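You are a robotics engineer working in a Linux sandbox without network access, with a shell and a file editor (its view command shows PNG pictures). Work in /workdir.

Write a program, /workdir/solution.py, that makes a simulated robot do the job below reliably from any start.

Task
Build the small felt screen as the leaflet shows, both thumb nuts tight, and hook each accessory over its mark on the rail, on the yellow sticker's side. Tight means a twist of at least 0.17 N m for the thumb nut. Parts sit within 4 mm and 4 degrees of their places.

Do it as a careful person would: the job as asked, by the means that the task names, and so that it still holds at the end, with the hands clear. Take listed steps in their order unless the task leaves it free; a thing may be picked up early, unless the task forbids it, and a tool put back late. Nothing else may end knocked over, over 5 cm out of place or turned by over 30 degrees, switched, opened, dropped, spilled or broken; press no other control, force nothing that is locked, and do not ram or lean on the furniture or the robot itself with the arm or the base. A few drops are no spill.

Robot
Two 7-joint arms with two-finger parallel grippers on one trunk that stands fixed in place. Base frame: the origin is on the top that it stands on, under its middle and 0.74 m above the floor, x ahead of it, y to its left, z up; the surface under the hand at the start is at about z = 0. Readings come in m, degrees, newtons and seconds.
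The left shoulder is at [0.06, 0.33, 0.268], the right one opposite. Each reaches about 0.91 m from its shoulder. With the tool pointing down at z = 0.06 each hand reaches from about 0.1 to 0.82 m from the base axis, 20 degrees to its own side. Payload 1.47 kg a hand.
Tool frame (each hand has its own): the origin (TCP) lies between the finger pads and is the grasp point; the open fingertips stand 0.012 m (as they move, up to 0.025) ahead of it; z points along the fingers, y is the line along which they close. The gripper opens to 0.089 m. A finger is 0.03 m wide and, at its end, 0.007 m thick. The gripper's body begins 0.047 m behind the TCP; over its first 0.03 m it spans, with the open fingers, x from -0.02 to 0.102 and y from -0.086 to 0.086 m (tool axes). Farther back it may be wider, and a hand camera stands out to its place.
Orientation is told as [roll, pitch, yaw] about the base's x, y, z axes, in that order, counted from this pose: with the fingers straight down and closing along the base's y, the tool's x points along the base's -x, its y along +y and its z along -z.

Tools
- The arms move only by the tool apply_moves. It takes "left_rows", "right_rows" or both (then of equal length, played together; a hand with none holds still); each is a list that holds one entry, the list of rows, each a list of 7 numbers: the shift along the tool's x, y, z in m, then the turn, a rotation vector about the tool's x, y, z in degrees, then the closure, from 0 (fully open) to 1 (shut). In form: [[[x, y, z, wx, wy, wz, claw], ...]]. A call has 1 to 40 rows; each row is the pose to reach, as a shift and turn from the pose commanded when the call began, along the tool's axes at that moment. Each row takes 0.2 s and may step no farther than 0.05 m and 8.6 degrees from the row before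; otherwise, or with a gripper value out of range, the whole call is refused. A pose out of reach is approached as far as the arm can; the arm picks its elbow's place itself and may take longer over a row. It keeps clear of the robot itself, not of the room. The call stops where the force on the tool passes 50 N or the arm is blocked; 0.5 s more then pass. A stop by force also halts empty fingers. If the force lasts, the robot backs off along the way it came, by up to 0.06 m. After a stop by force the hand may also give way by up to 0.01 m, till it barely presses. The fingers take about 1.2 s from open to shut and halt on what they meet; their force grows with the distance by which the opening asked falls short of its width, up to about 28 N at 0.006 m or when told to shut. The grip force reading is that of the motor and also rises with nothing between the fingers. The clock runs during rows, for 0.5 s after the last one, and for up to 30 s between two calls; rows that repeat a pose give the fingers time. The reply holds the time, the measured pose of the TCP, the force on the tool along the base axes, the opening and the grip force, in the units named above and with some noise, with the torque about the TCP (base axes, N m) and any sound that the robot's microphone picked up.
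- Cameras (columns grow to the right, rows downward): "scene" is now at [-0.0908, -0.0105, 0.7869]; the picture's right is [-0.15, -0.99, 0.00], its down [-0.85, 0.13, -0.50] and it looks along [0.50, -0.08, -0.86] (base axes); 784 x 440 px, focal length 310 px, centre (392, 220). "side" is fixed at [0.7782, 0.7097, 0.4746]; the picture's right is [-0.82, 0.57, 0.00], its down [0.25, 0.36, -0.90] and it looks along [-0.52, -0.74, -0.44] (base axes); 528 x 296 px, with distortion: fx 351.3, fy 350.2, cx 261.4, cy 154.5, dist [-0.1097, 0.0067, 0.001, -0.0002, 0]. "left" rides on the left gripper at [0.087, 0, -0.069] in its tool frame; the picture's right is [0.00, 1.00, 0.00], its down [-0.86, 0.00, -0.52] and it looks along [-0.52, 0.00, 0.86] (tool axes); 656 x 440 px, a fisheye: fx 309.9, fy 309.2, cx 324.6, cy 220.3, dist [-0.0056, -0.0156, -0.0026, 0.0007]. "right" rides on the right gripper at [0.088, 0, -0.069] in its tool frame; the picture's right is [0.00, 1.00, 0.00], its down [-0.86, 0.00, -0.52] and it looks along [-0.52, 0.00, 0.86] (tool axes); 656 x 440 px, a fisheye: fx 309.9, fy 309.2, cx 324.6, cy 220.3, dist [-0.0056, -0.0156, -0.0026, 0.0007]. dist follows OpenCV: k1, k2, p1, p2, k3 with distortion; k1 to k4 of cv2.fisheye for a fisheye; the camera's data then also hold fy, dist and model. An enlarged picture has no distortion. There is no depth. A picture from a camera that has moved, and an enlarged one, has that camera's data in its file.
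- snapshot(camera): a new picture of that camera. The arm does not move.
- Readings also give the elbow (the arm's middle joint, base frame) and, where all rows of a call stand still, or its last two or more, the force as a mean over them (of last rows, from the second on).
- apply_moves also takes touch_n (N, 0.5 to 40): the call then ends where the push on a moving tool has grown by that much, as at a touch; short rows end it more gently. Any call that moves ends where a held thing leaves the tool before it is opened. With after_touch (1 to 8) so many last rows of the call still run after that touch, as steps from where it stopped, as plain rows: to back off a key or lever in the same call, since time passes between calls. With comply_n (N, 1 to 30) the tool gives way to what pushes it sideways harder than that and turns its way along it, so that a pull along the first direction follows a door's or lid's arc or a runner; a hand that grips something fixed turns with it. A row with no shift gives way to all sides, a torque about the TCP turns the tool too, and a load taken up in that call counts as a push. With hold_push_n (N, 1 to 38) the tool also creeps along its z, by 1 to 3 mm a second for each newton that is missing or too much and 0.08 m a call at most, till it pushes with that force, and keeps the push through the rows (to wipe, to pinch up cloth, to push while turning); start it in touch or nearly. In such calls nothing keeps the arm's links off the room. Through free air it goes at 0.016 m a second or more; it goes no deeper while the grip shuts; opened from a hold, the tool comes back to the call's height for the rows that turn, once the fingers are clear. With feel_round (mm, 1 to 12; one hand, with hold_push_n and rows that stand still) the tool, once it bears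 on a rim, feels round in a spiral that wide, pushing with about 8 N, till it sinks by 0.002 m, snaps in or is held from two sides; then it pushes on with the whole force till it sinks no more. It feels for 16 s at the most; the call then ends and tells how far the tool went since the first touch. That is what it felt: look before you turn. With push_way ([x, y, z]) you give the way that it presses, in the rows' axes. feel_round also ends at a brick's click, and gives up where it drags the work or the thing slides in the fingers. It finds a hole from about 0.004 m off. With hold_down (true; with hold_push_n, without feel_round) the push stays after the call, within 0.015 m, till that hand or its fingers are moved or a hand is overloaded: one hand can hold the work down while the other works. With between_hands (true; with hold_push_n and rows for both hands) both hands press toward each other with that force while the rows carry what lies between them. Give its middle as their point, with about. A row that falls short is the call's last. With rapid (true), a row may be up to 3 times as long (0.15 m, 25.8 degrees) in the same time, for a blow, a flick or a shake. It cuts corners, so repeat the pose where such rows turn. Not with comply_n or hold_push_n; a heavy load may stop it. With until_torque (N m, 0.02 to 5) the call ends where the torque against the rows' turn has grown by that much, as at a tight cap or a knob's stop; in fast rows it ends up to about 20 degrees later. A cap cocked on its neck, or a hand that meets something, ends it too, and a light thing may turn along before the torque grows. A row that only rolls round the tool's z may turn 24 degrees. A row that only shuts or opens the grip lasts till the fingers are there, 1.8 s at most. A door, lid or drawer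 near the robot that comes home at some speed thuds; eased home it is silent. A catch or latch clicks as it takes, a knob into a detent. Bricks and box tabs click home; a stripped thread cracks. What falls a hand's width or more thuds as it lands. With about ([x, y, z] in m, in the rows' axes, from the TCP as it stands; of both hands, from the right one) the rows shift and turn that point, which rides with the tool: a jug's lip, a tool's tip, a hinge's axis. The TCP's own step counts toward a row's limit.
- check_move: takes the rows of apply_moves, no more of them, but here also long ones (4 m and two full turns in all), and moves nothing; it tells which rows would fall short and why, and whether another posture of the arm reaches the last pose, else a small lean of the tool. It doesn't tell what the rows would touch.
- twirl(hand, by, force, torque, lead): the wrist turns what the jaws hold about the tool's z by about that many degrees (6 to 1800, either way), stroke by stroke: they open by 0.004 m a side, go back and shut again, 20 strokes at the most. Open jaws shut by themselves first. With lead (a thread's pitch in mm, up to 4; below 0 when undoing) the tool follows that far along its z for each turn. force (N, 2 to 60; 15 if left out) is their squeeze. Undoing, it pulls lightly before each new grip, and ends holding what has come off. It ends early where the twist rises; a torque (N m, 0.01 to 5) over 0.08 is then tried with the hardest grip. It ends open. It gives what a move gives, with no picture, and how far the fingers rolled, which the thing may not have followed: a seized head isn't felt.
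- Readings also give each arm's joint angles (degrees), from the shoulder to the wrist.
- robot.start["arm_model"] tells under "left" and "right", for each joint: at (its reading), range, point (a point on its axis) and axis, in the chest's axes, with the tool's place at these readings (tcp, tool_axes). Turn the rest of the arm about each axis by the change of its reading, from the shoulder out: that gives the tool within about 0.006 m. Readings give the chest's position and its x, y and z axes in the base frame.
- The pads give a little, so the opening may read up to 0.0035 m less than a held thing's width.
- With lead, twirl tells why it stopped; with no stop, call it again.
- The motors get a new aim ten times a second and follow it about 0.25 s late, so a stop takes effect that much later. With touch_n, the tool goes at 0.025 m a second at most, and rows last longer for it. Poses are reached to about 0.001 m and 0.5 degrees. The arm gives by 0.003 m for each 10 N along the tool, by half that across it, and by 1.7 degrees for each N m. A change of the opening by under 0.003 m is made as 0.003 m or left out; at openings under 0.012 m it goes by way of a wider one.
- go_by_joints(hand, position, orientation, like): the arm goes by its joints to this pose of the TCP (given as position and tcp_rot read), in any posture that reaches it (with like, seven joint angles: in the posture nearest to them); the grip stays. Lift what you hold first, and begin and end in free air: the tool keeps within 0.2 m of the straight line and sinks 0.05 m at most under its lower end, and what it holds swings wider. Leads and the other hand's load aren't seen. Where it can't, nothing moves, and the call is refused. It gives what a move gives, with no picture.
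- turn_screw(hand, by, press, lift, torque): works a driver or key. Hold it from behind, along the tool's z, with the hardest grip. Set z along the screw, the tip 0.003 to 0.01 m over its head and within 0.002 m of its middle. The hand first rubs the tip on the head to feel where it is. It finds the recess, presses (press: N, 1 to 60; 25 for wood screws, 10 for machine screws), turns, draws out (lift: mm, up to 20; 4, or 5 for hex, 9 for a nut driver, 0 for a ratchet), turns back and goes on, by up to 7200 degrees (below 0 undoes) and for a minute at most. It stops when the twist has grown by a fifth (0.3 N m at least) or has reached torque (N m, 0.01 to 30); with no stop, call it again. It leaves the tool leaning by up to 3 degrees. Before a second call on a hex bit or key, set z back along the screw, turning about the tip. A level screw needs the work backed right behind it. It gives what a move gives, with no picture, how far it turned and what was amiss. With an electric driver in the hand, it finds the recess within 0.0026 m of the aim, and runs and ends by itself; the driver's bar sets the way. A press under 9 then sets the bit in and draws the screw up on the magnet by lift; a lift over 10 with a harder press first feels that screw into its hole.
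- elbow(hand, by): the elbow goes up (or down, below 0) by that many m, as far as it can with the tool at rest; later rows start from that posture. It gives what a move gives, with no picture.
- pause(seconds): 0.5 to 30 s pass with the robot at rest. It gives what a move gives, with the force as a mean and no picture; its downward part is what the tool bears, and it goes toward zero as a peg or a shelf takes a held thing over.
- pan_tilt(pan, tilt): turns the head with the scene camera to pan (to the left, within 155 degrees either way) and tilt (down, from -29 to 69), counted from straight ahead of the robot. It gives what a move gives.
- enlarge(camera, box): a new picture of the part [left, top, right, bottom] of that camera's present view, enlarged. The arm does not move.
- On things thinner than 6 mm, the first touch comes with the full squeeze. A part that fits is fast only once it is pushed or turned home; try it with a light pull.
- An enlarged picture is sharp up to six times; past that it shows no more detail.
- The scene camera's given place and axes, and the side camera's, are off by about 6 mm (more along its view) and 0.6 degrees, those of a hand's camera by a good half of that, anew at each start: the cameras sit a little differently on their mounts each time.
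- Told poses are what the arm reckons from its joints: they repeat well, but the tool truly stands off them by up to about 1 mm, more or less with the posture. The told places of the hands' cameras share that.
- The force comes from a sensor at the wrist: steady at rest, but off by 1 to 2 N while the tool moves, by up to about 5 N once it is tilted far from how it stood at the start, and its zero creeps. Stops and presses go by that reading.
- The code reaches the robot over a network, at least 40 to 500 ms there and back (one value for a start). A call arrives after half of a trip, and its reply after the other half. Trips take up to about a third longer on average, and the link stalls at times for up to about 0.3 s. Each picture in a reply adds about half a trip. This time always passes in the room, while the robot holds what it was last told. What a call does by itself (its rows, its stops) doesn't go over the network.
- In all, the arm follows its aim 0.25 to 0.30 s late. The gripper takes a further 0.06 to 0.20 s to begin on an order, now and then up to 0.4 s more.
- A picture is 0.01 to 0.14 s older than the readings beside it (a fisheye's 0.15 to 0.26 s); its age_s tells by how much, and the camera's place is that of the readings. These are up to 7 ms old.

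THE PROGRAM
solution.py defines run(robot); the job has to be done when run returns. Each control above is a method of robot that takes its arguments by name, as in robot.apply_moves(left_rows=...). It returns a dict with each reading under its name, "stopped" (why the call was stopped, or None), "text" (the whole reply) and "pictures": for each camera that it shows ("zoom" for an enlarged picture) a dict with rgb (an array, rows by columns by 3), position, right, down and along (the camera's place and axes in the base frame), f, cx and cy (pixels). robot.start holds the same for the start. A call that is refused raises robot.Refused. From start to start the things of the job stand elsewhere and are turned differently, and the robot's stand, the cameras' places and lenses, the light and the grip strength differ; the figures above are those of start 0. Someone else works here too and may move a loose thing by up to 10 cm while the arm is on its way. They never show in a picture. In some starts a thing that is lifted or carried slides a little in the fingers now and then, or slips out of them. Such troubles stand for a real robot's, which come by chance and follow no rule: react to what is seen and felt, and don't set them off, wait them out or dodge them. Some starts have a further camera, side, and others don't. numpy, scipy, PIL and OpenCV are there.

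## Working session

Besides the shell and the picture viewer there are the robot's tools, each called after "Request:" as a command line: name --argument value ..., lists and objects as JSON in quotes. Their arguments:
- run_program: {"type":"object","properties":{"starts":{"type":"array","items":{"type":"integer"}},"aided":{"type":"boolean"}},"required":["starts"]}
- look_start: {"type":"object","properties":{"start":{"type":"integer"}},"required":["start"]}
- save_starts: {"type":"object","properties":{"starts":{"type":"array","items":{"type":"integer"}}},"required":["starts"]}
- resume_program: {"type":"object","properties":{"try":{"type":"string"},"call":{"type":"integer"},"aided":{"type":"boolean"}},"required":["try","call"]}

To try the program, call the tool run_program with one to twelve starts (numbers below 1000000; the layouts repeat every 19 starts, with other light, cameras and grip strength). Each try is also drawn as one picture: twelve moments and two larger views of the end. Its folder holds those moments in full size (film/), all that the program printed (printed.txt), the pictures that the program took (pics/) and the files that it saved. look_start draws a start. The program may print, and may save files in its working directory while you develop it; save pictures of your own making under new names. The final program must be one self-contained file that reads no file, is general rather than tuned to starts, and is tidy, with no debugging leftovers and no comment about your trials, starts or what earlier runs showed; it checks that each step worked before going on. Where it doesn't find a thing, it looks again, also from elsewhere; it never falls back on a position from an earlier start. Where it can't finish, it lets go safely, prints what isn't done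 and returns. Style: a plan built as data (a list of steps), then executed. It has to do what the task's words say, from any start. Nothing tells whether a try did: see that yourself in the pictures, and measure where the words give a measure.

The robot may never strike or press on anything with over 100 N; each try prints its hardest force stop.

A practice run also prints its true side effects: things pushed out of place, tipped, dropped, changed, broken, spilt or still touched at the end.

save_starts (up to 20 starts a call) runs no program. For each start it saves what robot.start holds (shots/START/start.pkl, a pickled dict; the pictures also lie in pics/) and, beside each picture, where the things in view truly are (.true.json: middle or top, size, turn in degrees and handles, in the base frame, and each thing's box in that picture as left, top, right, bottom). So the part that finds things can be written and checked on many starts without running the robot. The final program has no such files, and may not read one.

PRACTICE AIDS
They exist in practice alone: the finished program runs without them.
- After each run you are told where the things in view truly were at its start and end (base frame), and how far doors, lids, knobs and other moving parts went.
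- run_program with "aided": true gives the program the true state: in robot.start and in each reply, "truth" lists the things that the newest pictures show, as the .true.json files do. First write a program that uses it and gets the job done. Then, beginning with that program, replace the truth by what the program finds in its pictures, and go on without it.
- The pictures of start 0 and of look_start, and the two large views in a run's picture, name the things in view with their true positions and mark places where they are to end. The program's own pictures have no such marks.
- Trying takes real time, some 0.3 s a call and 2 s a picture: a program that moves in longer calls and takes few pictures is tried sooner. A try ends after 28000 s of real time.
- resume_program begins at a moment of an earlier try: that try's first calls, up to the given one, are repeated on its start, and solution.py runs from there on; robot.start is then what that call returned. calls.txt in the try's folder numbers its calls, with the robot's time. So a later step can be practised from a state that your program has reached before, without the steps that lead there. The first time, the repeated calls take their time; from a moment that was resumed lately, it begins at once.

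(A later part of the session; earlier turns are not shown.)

Request:
run_program --starts '[112,115,116,117,118,74,104,113,114,59,107,120]' --aided true

```text
start 112: the program ran to its end; ended at 832 s after 379 calls; force stops 0; side effects: none; picture: runs/045_start112/film.png
truly, at the start (base frame, m): screen foot middle [0.317, 0.039, 0.016], turned -88.0 degrees; grooved post middle [0.303, -0.352, 0.101], turned -83.0 degrees; grooved post middle [0.372, -0.344, 0.101], turned -83.0 degrees; grey felt panel middle [0.309, -0.24, 0.045], turned 13.0 degrees; blue felt panel middle [0.298, -0.193, 0.045], turned 13.0 degrees; top rail middle [0.429, 0.027, 0.007], turned -94.0 degrees; pen cup middle [0.402, 0.362, 0.047], turned -116.0 degrees; card pocket middle [0.216, 0.031, 0.034], turned 175.0 degrees; clip dish middle [0.171, 0.437, 0.027], turned 176.0 degrees; headset hook middle [0.51, 0.194, 0.037], turned -17.0 degrees; thumb nut middle [0.132, 0.129, 0.011], turned 121.0 degrees; thumb nut middle [0.418, 0.498, 0.011], turned -5.0 degrees; panel holder middle [0.304, -0.217, 0.014], turned -77.0 degrees; leaflet middle [0.663, 0.073, 0.133], turned -91.0 degrees; post holder middle [0.338, -0.348, 0.014], turned -83.0 degrees
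truly, at the end (base frame, m): screen foot middle [0.317, 0.039, 0.016], turned -88.0 degrees; grooved post middle [0.325, 0.19, 0.099], turned -88.0 degrees; grooved post middle [0.334, -0.11, 0.099], turned -88.0 degrees; grey felt panel middle [0.309, -0.24, 0.045], turned 13.0 degrees; blue felt panel middle [0.298, -0.193, 0.045], turned 13.0 degrees; top rail middle [0.429, 0.027, 0.007], turned -94.0 degrees; pen cup middle [0.402, 0.362, 0.047], turned -116.0 degrees; card pocket middle [0.216, 0.031, 0.034], turned 175.0 degrees; clip dish middle [0.171, 0.437, 0.027], turned 176.0 degrees; headset hook middle [0.51, 0.194, 0.037], turned -17.0 degrees; thumb nut middle [0.132, 0.129, 0.011], turned 121.0 degrees; thumb nut middle [0.418, 0.498, 0.011], turned -5.0 degrees
post at -150 mm along the foot: the first post slipped out of the fingers
post at -150 mm along the foot: the right hand fell short (out of reach)

start 115: the program ran to its end; ended at 993 s after 592 calls; force stops 0; side effects: none; picture: runs/045_start115/film.png
truly, at the start (base frame, m): screen foot middle [0.329, -0.377, 0.016], turned -91.0 degrees; grooved post middle [0.637, -0.652, 0.101], turned -23.0 degrees; grooved post middle [0.664, -0.587, 0.101], turned -23.0 degrees; grey felt panel middle [0.683, -0.437, 0.045], turned 57.0 degrees; blue felt panel middle [0.643, -0.411, 0.045], turned 57.0 degrees; top rail middle [0.507, -0.243, 0.007], turned -46.0 degrees; pen cup middle [0.275, 0.089, 0.047], turned 64.0 degrees; card pocket middle [0.446, -0.083, 0.034], turned 155.0 degrees; clip dish middle [0.157, -0.135, 0.027], turned 177.0 degrees; headset hook middle [0.287, -0.07, 0.037], turned -116.0 degrees; thumb nut middle [0.344, 0.025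, 0.011], turned 49.0 degrees; thumb nut middle [0.167, 0.017, 0.011], turned 33.0 degrees; leaflet middle [0.624, -0.038, 0.133], turned -47.0 degrees; panel holder middle [0.663, -0.424, 0.014], turned -33.0 degrees; post holder middle [0.65, -0.62, 0.014], turned -23.0 degrees
truly, at the end (base frame, m): screen foot middle [0.329, -0.377, 0.016], turned -91.0 degrees; grooved post middle [0.34, -0.528, 0.099], turned -91.0 degrees; grooved post middle [0.343, -0.227, 0.099], turned 89.0 degrees; grey felt panel middle [0.683, -0.437, 0.045], turned 57.0 degrees; blue felt panel middle [0.643, -0.411, 0.045], turned 57.0 degrees; top rail middle [0.507, -0.243, 0.007], turned -46.0 degrees; pen cup middle [0.275, 0.089, 0.047], turned 64.0 degrees; card pocket middle [0.446, -0.083, 0.034], turned 155.0 degrees; clip dish middle [0.157, -0.135, 0.027], turned 177.0 degrees; headset hook middle [0.287, -0.07, 0.037], turned -116.0 degrees; thumb nut middle [0.344, 0.025, 0.011], turned 49.0 degrees; thumb nut middle [0.167, 0.017, 0.011], turned 33.0 degrees
post at -150 mm along the foot: the right hand fell short (stopped in row 6 (right hand): the force on the tool changed by as much as was asked; the commanded pose now lies on the row's line, as far along as the tool got)
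post at -150 mm along the foot: the right hand fell short (stopped in row 6 (right hand): the force on the tool changed by as much as was asked; the commanded pose now lies on the row's line, as far along as the tool got)
post at -150 mm along the foot: the second post slipped out of the fingers
post at +150 mm along the foot: the first post is not where it was

start 116: the program ran to its end; ended at 952 s after 461 calls; force stops 0; side effects: none; picture: runs/045_start116/film.png
truly, at the start (base frame, m): screen foot middle [0.403, -0.203, 0.016], turned -45.0 degrees; grooved post middle [0.605, -0.539, 0.101], turned -63.0 degrees; grooved post middle [0.667, -0.507, 0.101], turned -63.0 degrees; grey felt panel middle [0.694, -0.354, 0.045], turned 41.0 degrees; blue felt panel middle [0.662, -0.318, 0.045], turned 41.0 degrees; top rail middle [0.35, -0.395, 0.007], turned -17.0 degrees; pen cup middle [0.288, 0.092, 0.047], turned 113.0 degrees; card pocket middle [0.17, -0.289, 0.034], turned 41.0 degrees; clip dish middle [0.116, 0.04, 0.027], turned 55.0 degrees; headset hook middle [0.167, 0.185, 0.037], turned 128.0 degrees; thumb nut middle [0.507, -0.09, 0.011], turned -130.0 degrees; thumb nut middle [0.157, -0.068, 0.011], turned -84.0 degrees; leaflet middle [0.631, 0.011, 0.133], turned -47.0 degrees; panel holder middle [0.678, -0.336, 0.014], turned -49.0 degrees
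truly, at the end (base frame, m): screen foot middle [0.403, -0.203, 0.016], turned -45.0 degrees; grooved post middle [0.307, -0.088, 0.099], turned 135.0 degrees; grooved post middle [0.517, -0.301, 0.099], turned -46.0 degrees; grey felt panel middle [0.695, -0.356, 0.045], turned 41.0 degrees; blue felt panel middle [0.662, -0.318, 0.045], turned 41.0 degrees; top rail middle [0.35, -0.395, 0.007], turned -17.0 degrees; pen cup middle [0.288, 0.092, 0.047], turned 113.0 degrees; card pocket middle [0.17, -0.289, 0.034], turned 41.0 degrees; clip dish middle [0.116, 0.04, 0.027], turned 55.0 degrees; headset hook middle [0.167, 0.185, 0.037], turned 128.0 degrees; thumb nut middle [0.507, -0.09, 0.011], turned -130.0 degrees; thumb nut middle [0.157, -0.068, 0.011], turned -84.0 degrees
post at -150 mm along the foot: the right hand fell short (stopped in row 6 (right hand): the force on the tool changed by as much as was asked; the commanded pose now lies on the row's line, as far along as the tool got)
post at -150 mm along the foot: the right hand fell short (stopped in row 6 (right hand): the force on the tool changed by as much as was asked; the commanded pose now lies on the row's line, as far along as the tool got)
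post at +150 mm along the foot: the second post slipped out of the fingers

start 117: the program ran to its end; ended at 973 s after 473 calls; force stops 0; side effects: none; picture: runs/045_start117/film.png
truly, at the start (base frame, m): screen foot middle [0.28, -0.033, 0.016], turned -94.0 degrees; grooved post middle [0.359, -0.45, 0.101], turned -59.0 degrees; grooved post middle [0.419, -0.415, 0.101], turned -59.0 degrees; grey felt panel middle [0.305, -0.294, 0.045], turned -1.0 degrees; blue felt panel middle [0.306, -0.246, 0.045], turned -1.0 degrees; top rail middle [0.433, -0.036, 0.007], turned -91.0 degrees; pen cup middle [0.4, 0.192, 0.047], turned -36.0 degrees; card pocket middle [0.532, 0.366, 0.034], turned -173.0 degrees; clip dish middle [0.4, 0.388, 0.027], turned 157.0 degrees; headset hook middle [0.505, 0.02, 0.037], turned 11.0 degrees; thumb nut middle [0.145, 0.288, 0.011], turned 39.0 degrees; thumb nut middle [0.136, 0.096, 0.011], turned -179.0 degrees; panel holder middle [0.305, -0.27, 0.014], turned -91.0 degrees; post holder middle [0.389, -0.433, 0.014], turned -59.0 degrees; leaflet middle [0.644, -0.006, 0.133], turned -88.0 degrees
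truly, at the end (base frame, m): screen foot middle [0.28, -0.033, 0.016], turned -94.0 degrees; grooved post middle [0.281, -0.183, 0.099], turned 86.0 degrees; grooved post middle [0.303, 0.116, 0.099], turned 86.0 degrees; grey felt panel middle [0.305, -0.294, 0.045], turned -1.0 degrees; blue felt panel middle [0.306, -0.246, 0.045], turned -1.0 degrees; top rail middle [0.432, -0.036, 0.007], turned -91.0 degrees; pen cup middle [0.4, 0.192, 0.047], turned -36.0 degrees; card pocket middle [0.532, 0.366, 0.034], turned -173.0 degrees; clip dish middle [0.4, 0.388, 0.027], turned 157.0 degrees; headset hook middle [0.505, 0.02, 0.037], turned 11.0 degrees; thumb nut middle [0.145, 0.288, 0.011], turned 39.0 degrees; thumb nut middle [0.136, 0.096, 0.011], turned -179.0 degrees
post at -150 mm along the foot: the first post slipped out of the fingers
post at -150 mm along the foot: the second post slipped out of the fingers

start 118: the program ran to its end; ended at 909 s after 812 calls; force stops 0; side effects: none; picture: runs/045_start118/film.png
truly, at the start (base frame, m): screen foot middle [0.207, -0.043, 0.016], turned 119.0 degrees; grooved post middle [0.365, -0.422, 0.101], turned -103.0 degrees; grooved post middle [0.433, -0.438, 0.101], turned -103.0 degrees; grey felt panel middle [0.482, -0.326, 0.045], turned 16.0 degrees; blue felt panel middle [0.469, -0.28, 0.045], turned 16.0 degrees; top rail middle [0.389, 0.043, 0.007], turned -93.0 degrees; pen cup middle [0.307, 0.288, 0.047], turned 118.0 degrees; card pocket middle [0.131, 0.198, 0.034], turned -174.0 degrees; clip dish middle [0.426, 0.413, 0.027], turned -7.0 degrees; headset hook middle [0.468, 0.216, 0.037], turned -149.0 degrees; thumb nut middle [0.45, -0.054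, 0.011], turned 105.0 degrees; thumb nut middle [0.501, 0.046, 0.011], turned 127.0 degrees; leaflet middle [0.648, 0.084, 0.133], turned -90.0 degrees; panel holder middle [0.476, -0.303, 0.014], turned -74.0 degrees; post holder middle [0.399, -0.43, 0.014], turned -103.0 degrees
truly, at the end (base frame, m): screen foot middle [0.207, -0.043, 0.016], turned 119.0 degrees; grooved post middle [0.123, 0.082, 0.099], turned 119.0 degrees; grooved post middle [0.269, -0.18, 0.099], turned -61.0 degrees; grey felt panel middle [0.482, -0.326, 0.045], turned 16.0 degrees; blue felt panel middle [0.469, -0.28, 0.045], turned 16.0 degrees; top rail middle [0.389, 0.043, 0.007], turned -93.0 degrees; pen cup middle [0.307, 0.288, 0.047], turned 118.0 degrees; card pocket middle [0.131, 0.198, 0.034], turned -174.0 degrees; clip dish middle [0.426, 0.413, 0.027], turned -7.0 degrees; headset hook middle [0.468, 0.216, 0.037], turned -149.0 degrees; thumb nut middle [0.45, -0.054, 0.011], turned 105.0 degrees; thumb nut middle [0.501, 0.046, 0.011], turned 127.0 degrees
post at -150 mm along the foot: the first post slipped out of the fingers
post at -150 mm along the foot: the second post slipped out of the fingers
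post at +150 mm along the foot: the first post is not where it was

start 74: the program ran to its end; ended at 1200 s after 1301 calls; force stops 0; side effects: none; picture: runs/045_start74/film.png
truly, at the start (base frame, m): screen foot middle [0.317, 0.039, 0.016], turned -88.0 degrees; grooved post middle [0.303, -0.352, 0.101], turned -83.0 degrees; grooved post middle [0.372, -0.344, 0.101], turned -83.0 degrees; grey felt panel middle [0.309, -0.24, 0.045], turned 14.0 degrees; blue felt panel middle [0.298, -0.193, 0.045], turned 14.0 degrees; top rail middle [0.429, 0.028, 0.007], turned -94.0 degrees; pen cup middle [0.402, 0.363, 0.047], turned -116.0 degrees; card pocket middle [0.216, 0.031, 0.034], turned 175.0 degrees; clip dish middle [0.171, 0.437, 0.027], turned 176.0 degrees; headset hook middle [0.51, 0.194, 0.037], turned -17.0 degrees; thumb nut middle [0.131, 0.129, 0.011], turned 121.0 degrees; thumb nut middle [0.418, 0.498, 0.011], turned -5.0 degrees; leaflet middle [0.663, 0.074, 0.133], turned -91.0 degrees; panel holder middle [0.304, -0.217, 0.014], turned -76.0 degrees; post holder middle [0.338, -0.348, 0.014], turned -83.0 degrees
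truly, at the end (base frame, m): screen foot middle [0.317, 0.039, 0.016], turned -88.0 degrees; grooved post middle [0.325, 0.19, 0.099], turned -88.0 degrees; grooved post middle [0.307, -0.301, 0.013], turned -48.0 degrees; grey felt panel middle [0.309, -0.24, 0.045], turned 14.0 degrees; blue felt panel middle [0.298, -0.193, 0.045], turned 14.0 degrees; top rail middle [0.429, 0.028, 0.007], turned -94.0 degrees; pen cup middle [0.402, 0.363, 0.047], turned -116.0 degrees; card pocket middle [0.199, 0.091, 0.034], turned -90.0 degrees; clip dish middle [0.171, 0.437, 0.027], turned 176.0 degrees; headset hook middle [0.51, 0.194, 0.037], turned -17.0 degrees; thumb nut middle [0.131, 0.129, 0.011], turned 121.0 degrees; thumb nut middle [0.418, 0.498, 0.011], turned -5.0 degrees
post at -150 mm along the foot: the first post slipped out of the fingers
post at -150 mm along the foot: the second post is not where it was
post at -150 mm along the foot: the second post slipped out of the fingers
post at -150 mm along the foot: the second post is not where it was
post at +150 mm along the foot: the post is out of reach
post at +150 mm along the foot: the post is out of reach
post at +150 mm along the foot: the post is out of reach
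post at +150 mm along the foot: the post is out of reach
post at +150 mm along the foot: the post is out of reach
post at +150 mm along the foot: the post is out of reach
post at +150 mm along the foot: the post is out of reach

start 104: the program ran to its end; ended at 1041 s after 2294 calls; force stops 0; side effects: none; picture: runs/045_start104/film.png
truly, at the start (base frame, m): screen foot middle [0.236, -0.055, 0.016], turned -120.0 degrees; grooved post middle [0.355, -0.441, 0.101], turned -114.0 degrees; grooved post middle [0.419, -0.47, 0.101], turned -114.0 degrees; grey felt panel middle [0.392, -0.334, 0.045], turned -10.0 degrees; blue felt panel middle [0.4, -0.287, 0.045], turned -10.0 degrees; top rail middle [0.468, -0.061, 0.007], turned -108.0 degrees; pen cup middle [0.511, 0.343, 0.047], turned 125.0 degrees; card pocket middle [0.27, 0.27, 0.034], turned -33.0 degrees; clip dish middle [0.179, 0.376, 0.027], turned -3.0 degrees; headset hook middle [0.42, 0.193, 0.037], turned -166.0 degrees; thumb nut middle [0.231, 0.172, 0.011], turned -177.0 degrees; thumb nut middle [0.123, 0.191, 0.011], turned -63.0 degrees; panel holder middle [0.396, -0.311, 0.014], turned -100.0 degrees; leaflet middle [0.667, 0.0, 0.133], turned -88.0 degrees; post holder middle [0.387, -0.455, 0.014], turned -114.0 degrees
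truly, at the end (base frame, m): screen foot middle [0.236, -0.055, 0.016], turned -120.0 degrees; grooved post middle [0.321, 0.068, 0.099], turned -120.0 degrees; grooved post middle [0.172, -0.192, 0.099], turned 60.0 degrees; grey felt panel middle [0.392, -0.335, 0.045], turned -10.0 degrees; blue felt panel middle [0.32, -0.151, 0.033], turned 45.0 degrees; top rail middle [0.468, -0.061, 0.007], turned -108.0 degrees; pen cup middle [0.511, 0.343, 0.047], turned 125.0 degrees; card pocket middle [0.27, 0.27, 0.034], turned -33.0 degrees; clip dish middle [0.179, 0.376, 0.027], turned -3.0 degrees; headset hook middle [0.42, 0.193, 0.037], turned -166.0 degrees; thumb nut middle [0.231, 0.172, 0.011], turned -177.0 degrees; thumb nut middle [0.123, 0.191, 0.011], turned -63.0 degrees
post at -150 mm along the foot: the first post slipped out of the fingers
post at +150 mm along the foot: the second post slipped out of the fingers

start 113: the program ran to its end; ended at 795 s after 426 calls; force stops 0; side effects: none; picture: runs/045_start113/film.png
truly, at the start (base frame, m): screen foot middle [0.344, -0.09, 0.016], turned -96.0 degrees; grooved post middle [0.188, -0.484, 0.101], turned -83.0 degrees; grooved post middle [0.257, -0.476, 0.101], turned -83.0 degrees; grey felt panel middle [0.382, -0.363, 0.045], turned -1.0 degrees; blue felt panel middle [0.383, -0.315, 0.045], turned -1.0 degrees; top rail middle [0.199, -0.066, 0.007], turned -98.0 degrees; pen cup middle [0.4, 0.292, 0.047], turned -12.0 degrees; card pocket middle [0.179, 0.233, 0.034], turned -76.0 degrees; clip dish middle [0.47, 0.166, 0.027], turned 120.0 degrees; headset hook middle [0.274, 0.196, 0.037], turned -148.0 degrees; thumb nut middle [0.51, -0.091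, 0.011], turned -23.0 degrees; thumb nut middle [0.481, 0.071, 0.011], turned -116.0 degrees; panel holder middle [0.382, -0.339, 0.014], turned -91.0 degrees; leaflet middle [0.663, -0.014, 0.133], turned -92.0 degrees; post holder middle [0.222, -0.48, 0.014], turned -83.0 degrees
truly, at the end (base frame, m): screen foot middle [0.344, -0.09, 0.016], turned -96.0 degrees; grooved post middle [0.341, -0.241, 0.099], turned -96.0 degrees; grooved post middle [0.372, 0.058, 0.099], turned -96.0 degrees; grey felt panel middle [0.382, -0.363, 0.045], turned -1.0 degrees; blue felt panel middle [0.383, -0.315, 0.045], turned -1.0 degrees; top rail middle [0.199, -0.066, 0.007], turned -98.0 degrees; pen cup middle [0.4, 0.292, 0.047], turned -12.0 degrees; card pocket middle [0.179, 0.233, 0.034], turned -76.0 degrees; clip dish middle [0.47, 0.166, 0.027], turned 120.0 degrees; headset hook middle [0.274, 0.196, 0.037], turned -148.0 degrees; thumb nut middle [0.51, -0.091, 0.011], turned -23.0 degrees; thumb nut middle [0.481, 0.071, 0.011], turned -116.0 degrees
post at -150 mm along the foot: the right hand fell short (stopped in row 5 (right hand): the force on the tool changed by as much as was asked; the commanded pose now lies on the row's line, as far along as the tool got)
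post at -150 mm along the foot: the first post does not go in
post at +150 mm along the foot: the second post slipped out of the fingers

start 114: the program ran to its end; ended at 659 s after 626 calls; force stops 0; side effects: none; picture: runs/045_start114/film.png
truly, at the start (base frame, m): screen foot middle [0.315, -0.002, 0.016], turned -94.0 degrees; grooved post middle [0.405, -0.431, 0.101], turned -70.0 degrees; grooved post middle [0.47, -0.407, 0.101], turned -70.0 degrees; grey felt panel middle [0.376, -0.324, 0.045], turned 0.0 degrees; blue felt panel middle [0.376, -0.276, 0.045], turned 0.0 degrees; top rail middle [0.411, -0.079, 0.007], turned -89.0 degrees; pen cup middle [0.554, 0.354, 0.047], turned 100.0 degrees; card pocket middle [0.16, 0.014, 0.034], turned 38.0 degrees; clip dish middle [0.216, 0.302, 0.027], turned -62.0 degrees; headset hook middle [0.507, 0.272, 0.037], turned -69.0 degrees; thumb nut middle [0.167, 0.129, 0.011], turned 93.0 degrees; thumb nut middle [0.331, 0.392, 0.011], turned 13.0 degrees; leaflet middle [0.592, -0.033, 0.133], turned -88.0 degrees; panel holder middle [0.376, -0.3, 0.014], turned -90.0 degrees; post holder middle [0.438, -0.419, 0.014], turned -70.0 degrees
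truly, at the end (base frame, m): screen foot middle [0.315, -0.002, 0.016], turned -94.0 degrees; grooved post middle [0.338, 0.146, 0.099], turned -94.0 degrees; grooved post middle [0.539, -0.22, 0.082], turned -87.0 degrees; grey felt panel middle [0.376, -0.324, 0.045], turned 0.0 degrees; blue felt panel middle [0.376, -0.276, 0.045], turned 0.0 degrees; top rail middle [0.411, -0.079, 0.007], turned -89.0 degrees; pen cup middle [0.554, 0.354, 0.047], turned 100.0 degrees; card pocket middle [0.16, 0.014, 0.034], turned 38.0 degrees; clip dish middle [0.216, 0.302, 0.027], turned -62.0 degrees; headset hook middle [0.507, 0.272, 0.037], turned -69.0 degrees; thumb nut middle [0.167, 0.129, 0.011], turned 93.0 degrees; thumb nut middle [0.331, 0.392, 0.011], turned 13.0 degrees
post at -150 mm along the foot: the first post slipped out of the fingers
post at -150 mm along the foot: the second post slipped out of the fingers
post at +150 mm along the foot: the post is out of reach
post at +150 mm along the foot: the post is out of reach
post at +150 mm along the foot: the post is out of reach
post at +150 mm along the foot: the post is out of reach
post at +150 mm along the foot: the post is out of reach
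post at +150 mm along the foot: the post is out of reach
post at +150 mm along the foot: the post is out of reach

start 59: the program ran to its end; ended at 1478 s after 634 calls; force stops 0; side effects: none; picture: runs/045_start59/film.png
truly, at the start (base frame, m): screen foot middle [0.403, -0.203, 0.016], turned -45.0 degrees; grooved post middle [0.605, -0.539, 0.101], turned -63.0 degrees; grooved post middle [0.667, -0.507, 0.101], turned -63.0 degrees; grey felt panel middle [0.694, -0.354, 0.045], turned 41.0 degrees; blue felt panel middle [0.662, -0.318, 0.045], turned 41.0 degrees; top rail middle [0.35, -0.395, 0.007], turned -17.0 degrees; pen cup middle [0.288, 0.092, 0.047], turned 113.0 degrees; card pocket middle [0.17, -0.289, 0.034], turned 41.0 degrees; clip dish middle [0.116, 0.04, 0.027], turned 55.0 degrees; headset hook middle [0.167, 0.185, 0.037], turned 128.0 degrees; thumb nut middle [0.507, -0.09, 0.011], turned -130.0 degrees; thumb nut middle [0.157, -0.068, 0.011], turned -84.0 degrees; leaflet middle [0.631, 0.011, 0.133], turned -47.0 degrees; panel holder middle [0.678, -0.336, 0.014], turned -49.0 degrees; post holder middle [0.636, -0.523, 0.014], turned -63.0 degrees
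truly, at the end (base frame, m): screen foot middle [0.403, -0.203, 0.016], turned -45.0 degrees; grooved post middle [0.547, -0.619, 0.01], turned 107.0 degrees; grooved post middle [0.307, -0.088, 0.099], turned -45.0 degrees; grey felt panel middle [0.694, -0.354, 0.045], turned 41.0 degrees; blue felt panel middle [0.662, -0.318, 0.045], turned 41.0 degrees; top rail middle [0.35, -0.395, 0.007], turned -17.0 degrees; pen cup middle [0.288, 0.092, 0.047], turned 113.0 degrees; card pocket middle [0.17, -0.289, 0.034], turned 41.0 degrees; clip dish middle [0.116, 0.04, 0.027], turned 55.0 degrees; headset hook middle [0.167, 0.185, 0.037], turned 128.0 degrees; thumb nut middle [0.507, -0.09, 0.011], turned -130.0 degrees; thumb nut middle [0.157, -0.068, 0.011], turned -84.0 degrees
post at -150 mm along the foot: the first post slipped out of the fingers
post at -150 mm along the foot: the second post slipped out of the fingers
post at +150 mm along the foot: the first post is not where it was
post at +150 mm along the foot: the first post is not where it was
post at +150 mm along the foot: the first post is not where it was
post at +150 mm along the foot: the post is out of reach
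post at +150 mm along the foot: the post is out of reach
post at +150 mm along the foot: the post is out of reach
post at +150 mm along the foot: the post is out of reach

start 107: the program ran to its end; ended at 1132 s after 1140 calls; force stops 0; side effects: none; picture: runs/045_start107/film.png
truly, at the start (base frame, m): screen foot middle [0.18, -0.012, 0.016], turned -97.0 degrees; grooved post middle [0.428, -0.372, 0.101], turned -114.0 degrees; grooved post middle [0.492, -0.401, 0.101], turned -114.0 degrees; grey felt panel middle [0.363, -0.269, 0.045], turned -2.0 degrees; blue felt panel middle [0.365, -0.221, 0.045], turned -2.0 degrees; top rail middle [0.371, -0.012, 0.007], turned -92.0 degrees; pen cup middle [0.281, 0.227, 0.047], turned -44.0 degrees; card pocket middle [0.394, 0.224, 0.034], turned 70.0 degrees; clip dish middle [0.335, 0.328, 0.027], turned 123.0 degrees; headset hook middle [0.499, 0.341, 0.037], turned -12.0 degrees; thumb nut middle [0.204, 0.234, 0.011], turned -122.0 degrees; thumb nut middle [0.483, 0.088, 0.011], turned 69.0 degrees; panel holder middle [0.364, -0.245, 0.014], turned -92.0 degrees; leaflet middle [0.67, -0.061, 0.133], turned -92.0 degrees; post holder middle [0.46, -0.387, 0.014], turned -114.0 degrees
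truly, at the end (base frame, m): screen foot middle [0.18, -0.012, 0.016], turned -97.0 degrees; grooved post middle [0.21, 0.135, 0.099], turned -97.0 degrees; grooved post middle [0.174, -0.163, 0.099], turned -96.0 degrees; grey felt panel middle [0.392, -0.239, 0.045], turned 35.0 degrees; blue felt panel middle [0.365, -0.202, 0.045], turned 35.0 degrees; top rail middle [0.369, -0.007, 0.007], turned -93.0 degrees; pen cup middle [0.281, 0.227, 0.047], turned -44.0 degrees; card pocket middle [0.394, 0.224, 0.034], turned 70.0 degrees; clip dish middle [0.335, 0.328, 0.027], turned 123.0 degrees; headset hook middle [0.499, 0.341, 0.037], turned -12.0 degrees; thumb nut middle [0.204, 0.234, 0.011], turned -122.0 degrees; thumb nut middle [0.48, 0.075, 0.011], turned 80.0 degrees
post at -150 mm along the foot: the first post slipped out of the fingers
post at -150 mm along the foot: the right hand fell short (stopped in row 6 (right hand): the force on the tool changed by as much as was asked; the commanded pose now lies on the row's line, as far along as the tool got)
post at +150 mm along the foot: the second post slipped out of the fingers
post at +150 mm along the foot: the second post is not where it was

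start 120: the program ran to its end; ended at 1753 s after 2045 calls; force stops 0; side effects: none; picture: runs/045_start120/film.png
truly, at the start (base frame, m): screen foot middle [0.231, -0.066, 0.016], turned -98.0 degrees; grooved post middle [0.261, -0.436, 0.101], turned -61.0 degrees; grooved post middle [0.322, -0.402, 0.101], turned -61.0 degrees; grey felt panel middle [0.395, -0.322, 0.045], turned 0.0 degrees; blue felt panel middle [0.395, -0.274, 0.045], turned 0.0 degrees; top rail middle [0.435, -0.098, 0.007], turned -127.0 degrees; pen cup middle [0.29, 0.381, 0.047], turned 19.0 degrees; card pocket middle [0.483, 0.359, 0.034], turned 53.0 degrees; clip dish middle [0.251, 0.268, 0.027], turned -118.0 degrees; headset hook middle [0.445, 0.162, 0.037], turned 175.0 degrees; thumb nut middle [0.36, 0.407, 0.011], turned 75.0 degrees; thumb nut middle [0.435, 0.075, 0.011], turned -122.0 degrees; panel holder middle [0.395, -0.298, 0.014], turned -90.0 degrees; leaflet middle [0.664, -0.009, 0.133], turned -89.0 degrees; post holder middle [0.292, -0.419, 0.014], turned -61.0 degrees
truly, at the end (base frame, m): screen foot middle [0.231, -0.066, 0.016], turned -98.0 degrees; grooved post middle [0.266, 0.081, 0.099], turned -98.0 degrees; grooved post middle [0.221, -0.216, 0.099], turned -99.0 degrees; grey felt panel middle [0.395, -0.322, 0.045], turned 0.0 degrees; blue felt panel middle [0.395, -0.274, 0.045], turned 0.0 degrees; top rail middle [0.435, -0.098, 0.007], turned -127.0 degrees; pen cup middle [0.29, 0.381, 0.047], turned 19.0 degrees; card pocket middle [0.483, 0.359, 0.034], turned 53.0 degrees; clip dish middle [0.251, 0.268, 0.027], turned -118.0 degrees; headset hook middle [0.445, 0.162, 0.037], turned 175.0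 degrees; thumb nut middle [0.36, 0.407, 0.011], turned 75.0 degrees; thumb nut middle [0.435, 0.075, 0.011], turned -122.0 degrees
post at -150 mm along the foot: the second post slipped out of the fingers
post at -150 mm along the foot: the first post slipped out of the fingers
post at -150 mm along the foot: the left hand fell short (stopped in row 4 (left hand): the force on the tool changed by as much as was asked; the commanded pose now lies on the row's line, as far along as the tool got)
```

```bash
cd /workdir; for s in 74 114 59; do echo "=== $s"; grep -E "DROP|SETBACK|TRUE (grooved|screen|post|panel)|TAKE|set down|INSPECT" runs/045_start$s/log.txt | sed -n '/DROP/,$p' | sed 's/ mm along the foot//' | cut -c1-150 | uniq | head -42; done
```

```text
=== 74
NOTE DROP first post lean 0 (372.1 -344.0 114.4 | -0.03 0.07 97.47)
SETBACK post at -150 the first post slipped out of the fingers
 TRUE grooved post [290, -354, 101, -83, 9] call 234
 TRUE grooved post [307, -301, 13, -48, 90] call 234
INSPECT3 first post 0.52 (245.1 -323.6 12.9 | 141.12 89.99 161.71) OFF true-est -0.2 -0.6 -22.6 tilt 90/90.0
INSPECT2 first post 0.97 (389.6 -269.4 12.6 | -74.57 -89.21 95.44) true-est 0.1 -0.1 -0.1 tilt 90/89.8
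TAKE second post right 0.22 (0.0 0.0 149.2 | 180.00 0.00 180.00)
SETBACK post at -150 the second post is not where it was
INSPECT1 post holder 0.73 (337.4 -347.7 0.1 | -0.04 0.13 97.24) 
INSPECT2 post holder 0.92 (336.8 -347.1 0.5 | -0.01 0.12 97.34) 
INSPECT3 second post 0.74 (303.5 -351.9 13.3 | 8.92 0.21 -82.87) true-est 0.1 0.1 0.3 tilt 9/8.9
INSPECT2 second post 1.09 (303.6 -352.2 13.6 | 9.00 0.07 -83.38) true-est 0.1 0.1 -0.1 tilt 9/9.0
TAKE second post right 0.73 (0.0 2.7 152.2 | 180.00 14.00 90.00)
NOTE DROP second post lean 0 (420.6 -25.0 152.8 | 5.02 -3.69 33.25)
SETBACK post at -150 the second post slipped out of the fingers
 TRUE grooved post [252, -4, 18, 70, 97] call 318
INSPECT3 second post 0.36 (385.9 -117.6 9.3 | 90.02 0.00 -178.21) OFF true-est 130.3 8.8 29.2 tilt 97/90.0
INSPECT2 second post 0.54 (395.4 -75.5 112.7 | -126.24 18.36 1.79) OFF true-est -104.1 63.4 52.1 tilt 97/124.1
TAKE second post right 3.07 (-0.0 -12.2 131.0 | 0.00 -60.00 -90.00)
SETBACK post at -150 the second post is not where it was
INSPECT3 second post 0.42 (271.0 15.6 2.2 | 1.11 -0.18 69.47) OFF true-est -24.9 11.2 -72.9 tilt 97/1.1
INSPECT2 second post 0.52 (334.7 -34.8 27.3 | -90.91 -7.49 69.90) OFF true-est -0.7 7.8 -0.2 tilt 97/90.9
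TAKE card pocket right 11.53 (0.0 0.0 74.0 | 180.00 0.00 180.00)
set down card pocket (-0.4 1.1 -0.2 | 0.10 -0.04 0.07) [0.3, -0.4, 0.5]
INSPECT3 card pocket 0.63 (247.3 90.1 -0.6 | 0.04 -0.01 -89.86) true-est -1.0 -0.6 0.6 tilt 0/0.0
INSPECT2 card pocket 0.76 (247.5 91.2 -0.0 | 0.17 -0.01 -90.15) true-est 0.3 -0.7 0.1 tilt 0/0.2
TAKE card pocket right 11.11 (0.0 0.0 69.0 | 180.00 0.00 180.00)
set down card pocket (-0.3 -0.2 -0.3 | -0.16 0.03 0.08) [0.1, -0.6, 0.6]
INSPECT3 card pocket 0.63 (215.3 90.1 -0.7 | 0.03 -0.01 -89.41) true-est -1.0 -0.5 0.7 tilt 0/0.0
INSPECT2 card pocket 0.66 (215.6 90.9 -0.2 | 0.03 -0.06 -88.45) true-est -0.5 -0.9 0.2 tilt 0/0.1
TAKE second post left 10.09 (-0.0 -12.2 92.0 | 180.00 60.00 -90.00)
 TRUE grooved post [290, 443, 133, -179, 6] call 984
set down second post (0.1 0.8 -2.8 | 0.16 -0.11 0.16) [-0.5, -0.6, 0.7]
 TRUE grooved post [290, 452, 89, -179, 0] call 992
INSPECT3 second post 0.73 (290.2 452.2 -0.1 | -0.01 0.01 179.90) true-est 0.2 0.2 0.6 tilt 0/0.0
INSPECT2 second post 0.92 (290.1 452.4 -0.6 | 0.03 -0.06 -179.78) true-est 0.2 0.4 1.1 tilt 0/0.1
TAKE second post left 0.0555 (0.0 0.0 149.1 | 180.00 0.00 90.00)
 TRUE grooved post [324, 189, 149, -88, 0] call 1025
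 TRUE grooved post [326, 189, 133, -88, 0] call 1029
 TRUE grooved post [325, 190, 99, -88, 0] call 1039
SETBACK post at +150 the post is out of reach
=== 114
NOTE DROP first post lean 0 (404.6 -430.7 51.6 | 0.02 0.02 -69.61)
SETBACK post at -150 the first post slipped out of the fingers
 TRUE grooved post [394, -435, 101, -70, 8] call 240
INSPECT3 first post 0.72 (406.3 -430.9 12.9 | 8.46 -0.42 -68.96) true-est 0.0 0.1 0.5 tilt 8/8.5
INSPECT2 first post 1.09 (406.4 -430.8 13.6 | 8.47 -0.33 -69.08) true-est -0.0 -0.0 -0.1 tilt 8/8.5
TAKE second post right 0.001 (0.0 0.0 149.1 | 180.00 0.00 90.00)
NOTE DROP second post lean 0 (512.1 -227.7 122.1 | 0.02 0.04 -77.70)
SETBACK post at -150 the second post slipped out of the fingers
 TRUE grooved post [539, -220, 82, -87, 30] call 274
INSPECT3 second post 0.39 (443.1 -291.7 100.7 | -126.96 26.34 90.23) OFF true-est -128.4 20.1 -10.0 tilt 9/122.6
INSPECT2 second post 0.71 (449.2 -306.3 42.9 | -89.57 -20.84 90.15) OFF true-est -99.5 -99.6 -31.2 tilt 9/89.6
TAKE first post right 0.33 (0.0 0.0 149.1 | 180.00 0.00 -90.00)
 TRUE grooved post [336, 147, 150, -94, 0] call 310
 TRUE grooved post [338, 146, 132, -94, 0] call 313
 TRUE grooved post [338, 146, 99, -94, 0] call 322
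SETBACK post at +150 the post is out of reach
=== 59
NOTE DROP first post lean 0 (604.8 -536.5 114.8 | -0.18 0.40 -62.81)
SETBACK post at -150 the first post slipped out of the fingers
 TRUE grooved post [547, -619, 10, 107, 90] call 251
INSPECT3 first post 0.57 (668.9 -504.2 10.6 | 0.60 0.15 -70.08) true-est 1.8 -1.8 2.0 tilt 0/0.6
INSPECT2 first post 0.44 (668.9 -506.6 -0.4 | 0.01 0.05 -2.59) OFF true-est -2.0 -0.5 12.9 tilt 0/0.1
INSPECT3 first post 0.24 (-53.9 368.6 11.9 | 172.90 89.97 -141.86) OFF true-est -89.1 -1128.4 -202.6 tilt 0/90.0
INSPECT2 first post 0.33 (-96.7 283.4 10.2 | 89.99 -0.00 128.36) OFF true-est -1093.7 90.9 19.9 tilt 0/90.0
INSPECT3 first post 0.22 (73.5 -439.1 0.1 | 0.02 0.07 25.37) OFF true-est 350.7 -365.4 -77.9 tilt 90/0.1
INSPECT2 first post 0.36 (143.3 -499.9 15.4 | 87.50 -15.90 -134.67) OFF true-est -193.0 65.5 -456.8 tilt 90/87.6
INSPECT3 first post 0.29 (40.2 -421.3 -0.7 | -2.56 0.70 45.33) OFF true-est 215.5 -499.6 -97.5 tilt 90/2.7
INSPECT2 first post 0.32 (41.2 -419.3 2.4 | -2.68 0.85 46.44) OFF true-est 203.7 -504.1 -101.4 tilt 90/2.8
INSPECT3 first post 0.51 (373.8 -213.9 50.6 | 104.35 15.42 44.96) OFF true-est -13.0 149.9 301.0 tilt 0/103.8
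INSPECT2 first post 0.57 (392.0 -213.3 102.2 | -115.22 29.29 -135.32) OFF true-est 10.1 -175.2 273.5 tilt 0/111.8
TAKE second post right 0.46 (0.0 0.0 149.2 | 180.00 0.00 -0.00)
NOTE DROP second post lean 0 (468.5 -143.8 149.1 | 0.15 0.47 -51.42)
SETBACK post at -150 the second post slipped out of the fingers
 TRUE grooved post [469, -146, 89, -52, 0] call 416
INSPECT3 second post 0.59 (468.2 -144.7 0.4 | -0.02 -0.02 -51.32) true-est 1.6 -0.2 0.1 tilt 0/0.0
INSPECT2 second post 1.03 (468.0 -144.7 0.2 | -0.13 0.05 -51.54) true-est 1.6 -0.2 0.3 tilt 0/0.1
TAKE second post right 0.0087 (0.0 0.0 149.1 | 180.00 0.00 90.00)
 TRUE grooved post [306, -89, 149, -45, 1] call 447
 TRUE grooved post [306, -88, 131, -45, 1] call 450
 TRUE grooved post [307, -88, 99, -45, 0] call 460
TAKE first post right 11.03 (-0.0 -12.2 92.0 | -180.00 -60.00 90.00)
SETBACK post at +150 the first post is not where it was
INSPECT3 first post 0.38 (443.0 -186.3 9.3 | 90.03 0.03 44.86) OFF true-est -27.1 89.6 -254.1 tilt 0/90.0
INSPECT2 first post 0.54 (438.7 -266.0 178.5 | 157.25 -18.48 44.87) OFF true-est 5.3 -235.1 -94.2 tilt 0/151.0
TAKE first post right 9.46 (0.0 22.3 24.0 | 0.00 -75.00 90.00)
SETBACK post at +150 the first post is not where it was
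INSPECT3 first post 0.54 (356.2 -213.7 10.1 | 90.00 -0.07 44.73) OFF true-est 53.6 88.9 -212.4 tilt 0/90.0
INSPECT2 first post 0.61 (370.5 -251.2 72.5 | -111.06 14.14 -135.38) OFF true-est -73.8 49.6 -241.7 tilt 0/110.4
TAKE first post right 10.38 (-0.0 -12.2 37.0 | -180.00 -60.00 90.00)
SETBACK post at +150 the first post is not where it was
INSPECT3 first post 0.4 (421.3 -129.6 9.9 | 90.00 -0.01 44.77) OFF true-est -51.8 89.1 -198.6 tilt 0/90.0
INSPECT2 first post 0.52 (416.3 -165.7 18.2 | 88.42 -14.84 44.76) OFF true-est -1.5 87.6 -218.2 tilt 0/88.5
SETBACK post at +150 the post is out of reach
```

```bash
cd /workdir && ls dev dev/src && wc -l dev/src/*.py && cat dev/resume.txt && diff -rq dev/src dev/src_v5
```

```text
dev:
acc.py
base0.py
build.py
cam.py
debug.py
ds.py
e1.py
ed.py
ev.py
final_v5.py
g1.json
g1.py
g1b.json
g2.py
g3.py
g4.py
g5.py
g6.py
g7.py
g8.py
g9.py
h1.py
h2.py
h3.py
h4.py
k1.py
k2.py
k3.py
k4.pkl
k4.py
k5.py
k6.py
k7.py
k8.py
leaf.py
lg.sh
lib.py
list.py
list2.py
m0.png
m1.py
m12.png
m16.png
m2.py
m3.py
m4.png
m4.py
m5.py
m8.png
mock.py
mont.py
o1
o2
p0.png
p1.png
p1.py
p2.py
p5.png
resume.txt
src
src_v1
src_v2
src_v4
src_v5
sum.py
t.png
t1.py
t2.py
t3.py
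t4.py
t5.py
t6.py
t7.py
vis.py
x1.py
x2.py
x3.py
x4.py
x5.py
x6.py
x7.py
x8.py
x9.py
x_survey.py
xcfg.py
xdrop.py

dev/src:
10_geometry.py
20_shapes.py
30_vision.py
40_motion.py
45_things.py
50_bench.py
60_hands.py
70_job.py
80_run.py
   107 dev/src/10_geometry.py
   283 dev/src/20_shapes.py
   358 dev/src/30_vision.py
   252 dev/src/40_motion.py
   159 dev/src/45_things.py
   376 dev/src/50_bench.py
   252 dev/src/60_hands.py
   430 dev/src/70_job.py
    29 dev/src/80_run.py
  2246 total
Files dev/src/10_geometry.py and dev/src_v5/10_geometry.py differ
Files dev/src/30_vision.py and dev/src_v5/30_vision.py differ
Files dev/src/45_things.py and dev/src_v5/45_things.py differ
Files dev/src/50_bench.py and dev/src_v5/50_bench.py differ
Files dev/src/60_hands.py and dev/src_v5/60_hands.py differ
Files dev/src/70_job.py and dev/src_v5/70_job.py differ
```

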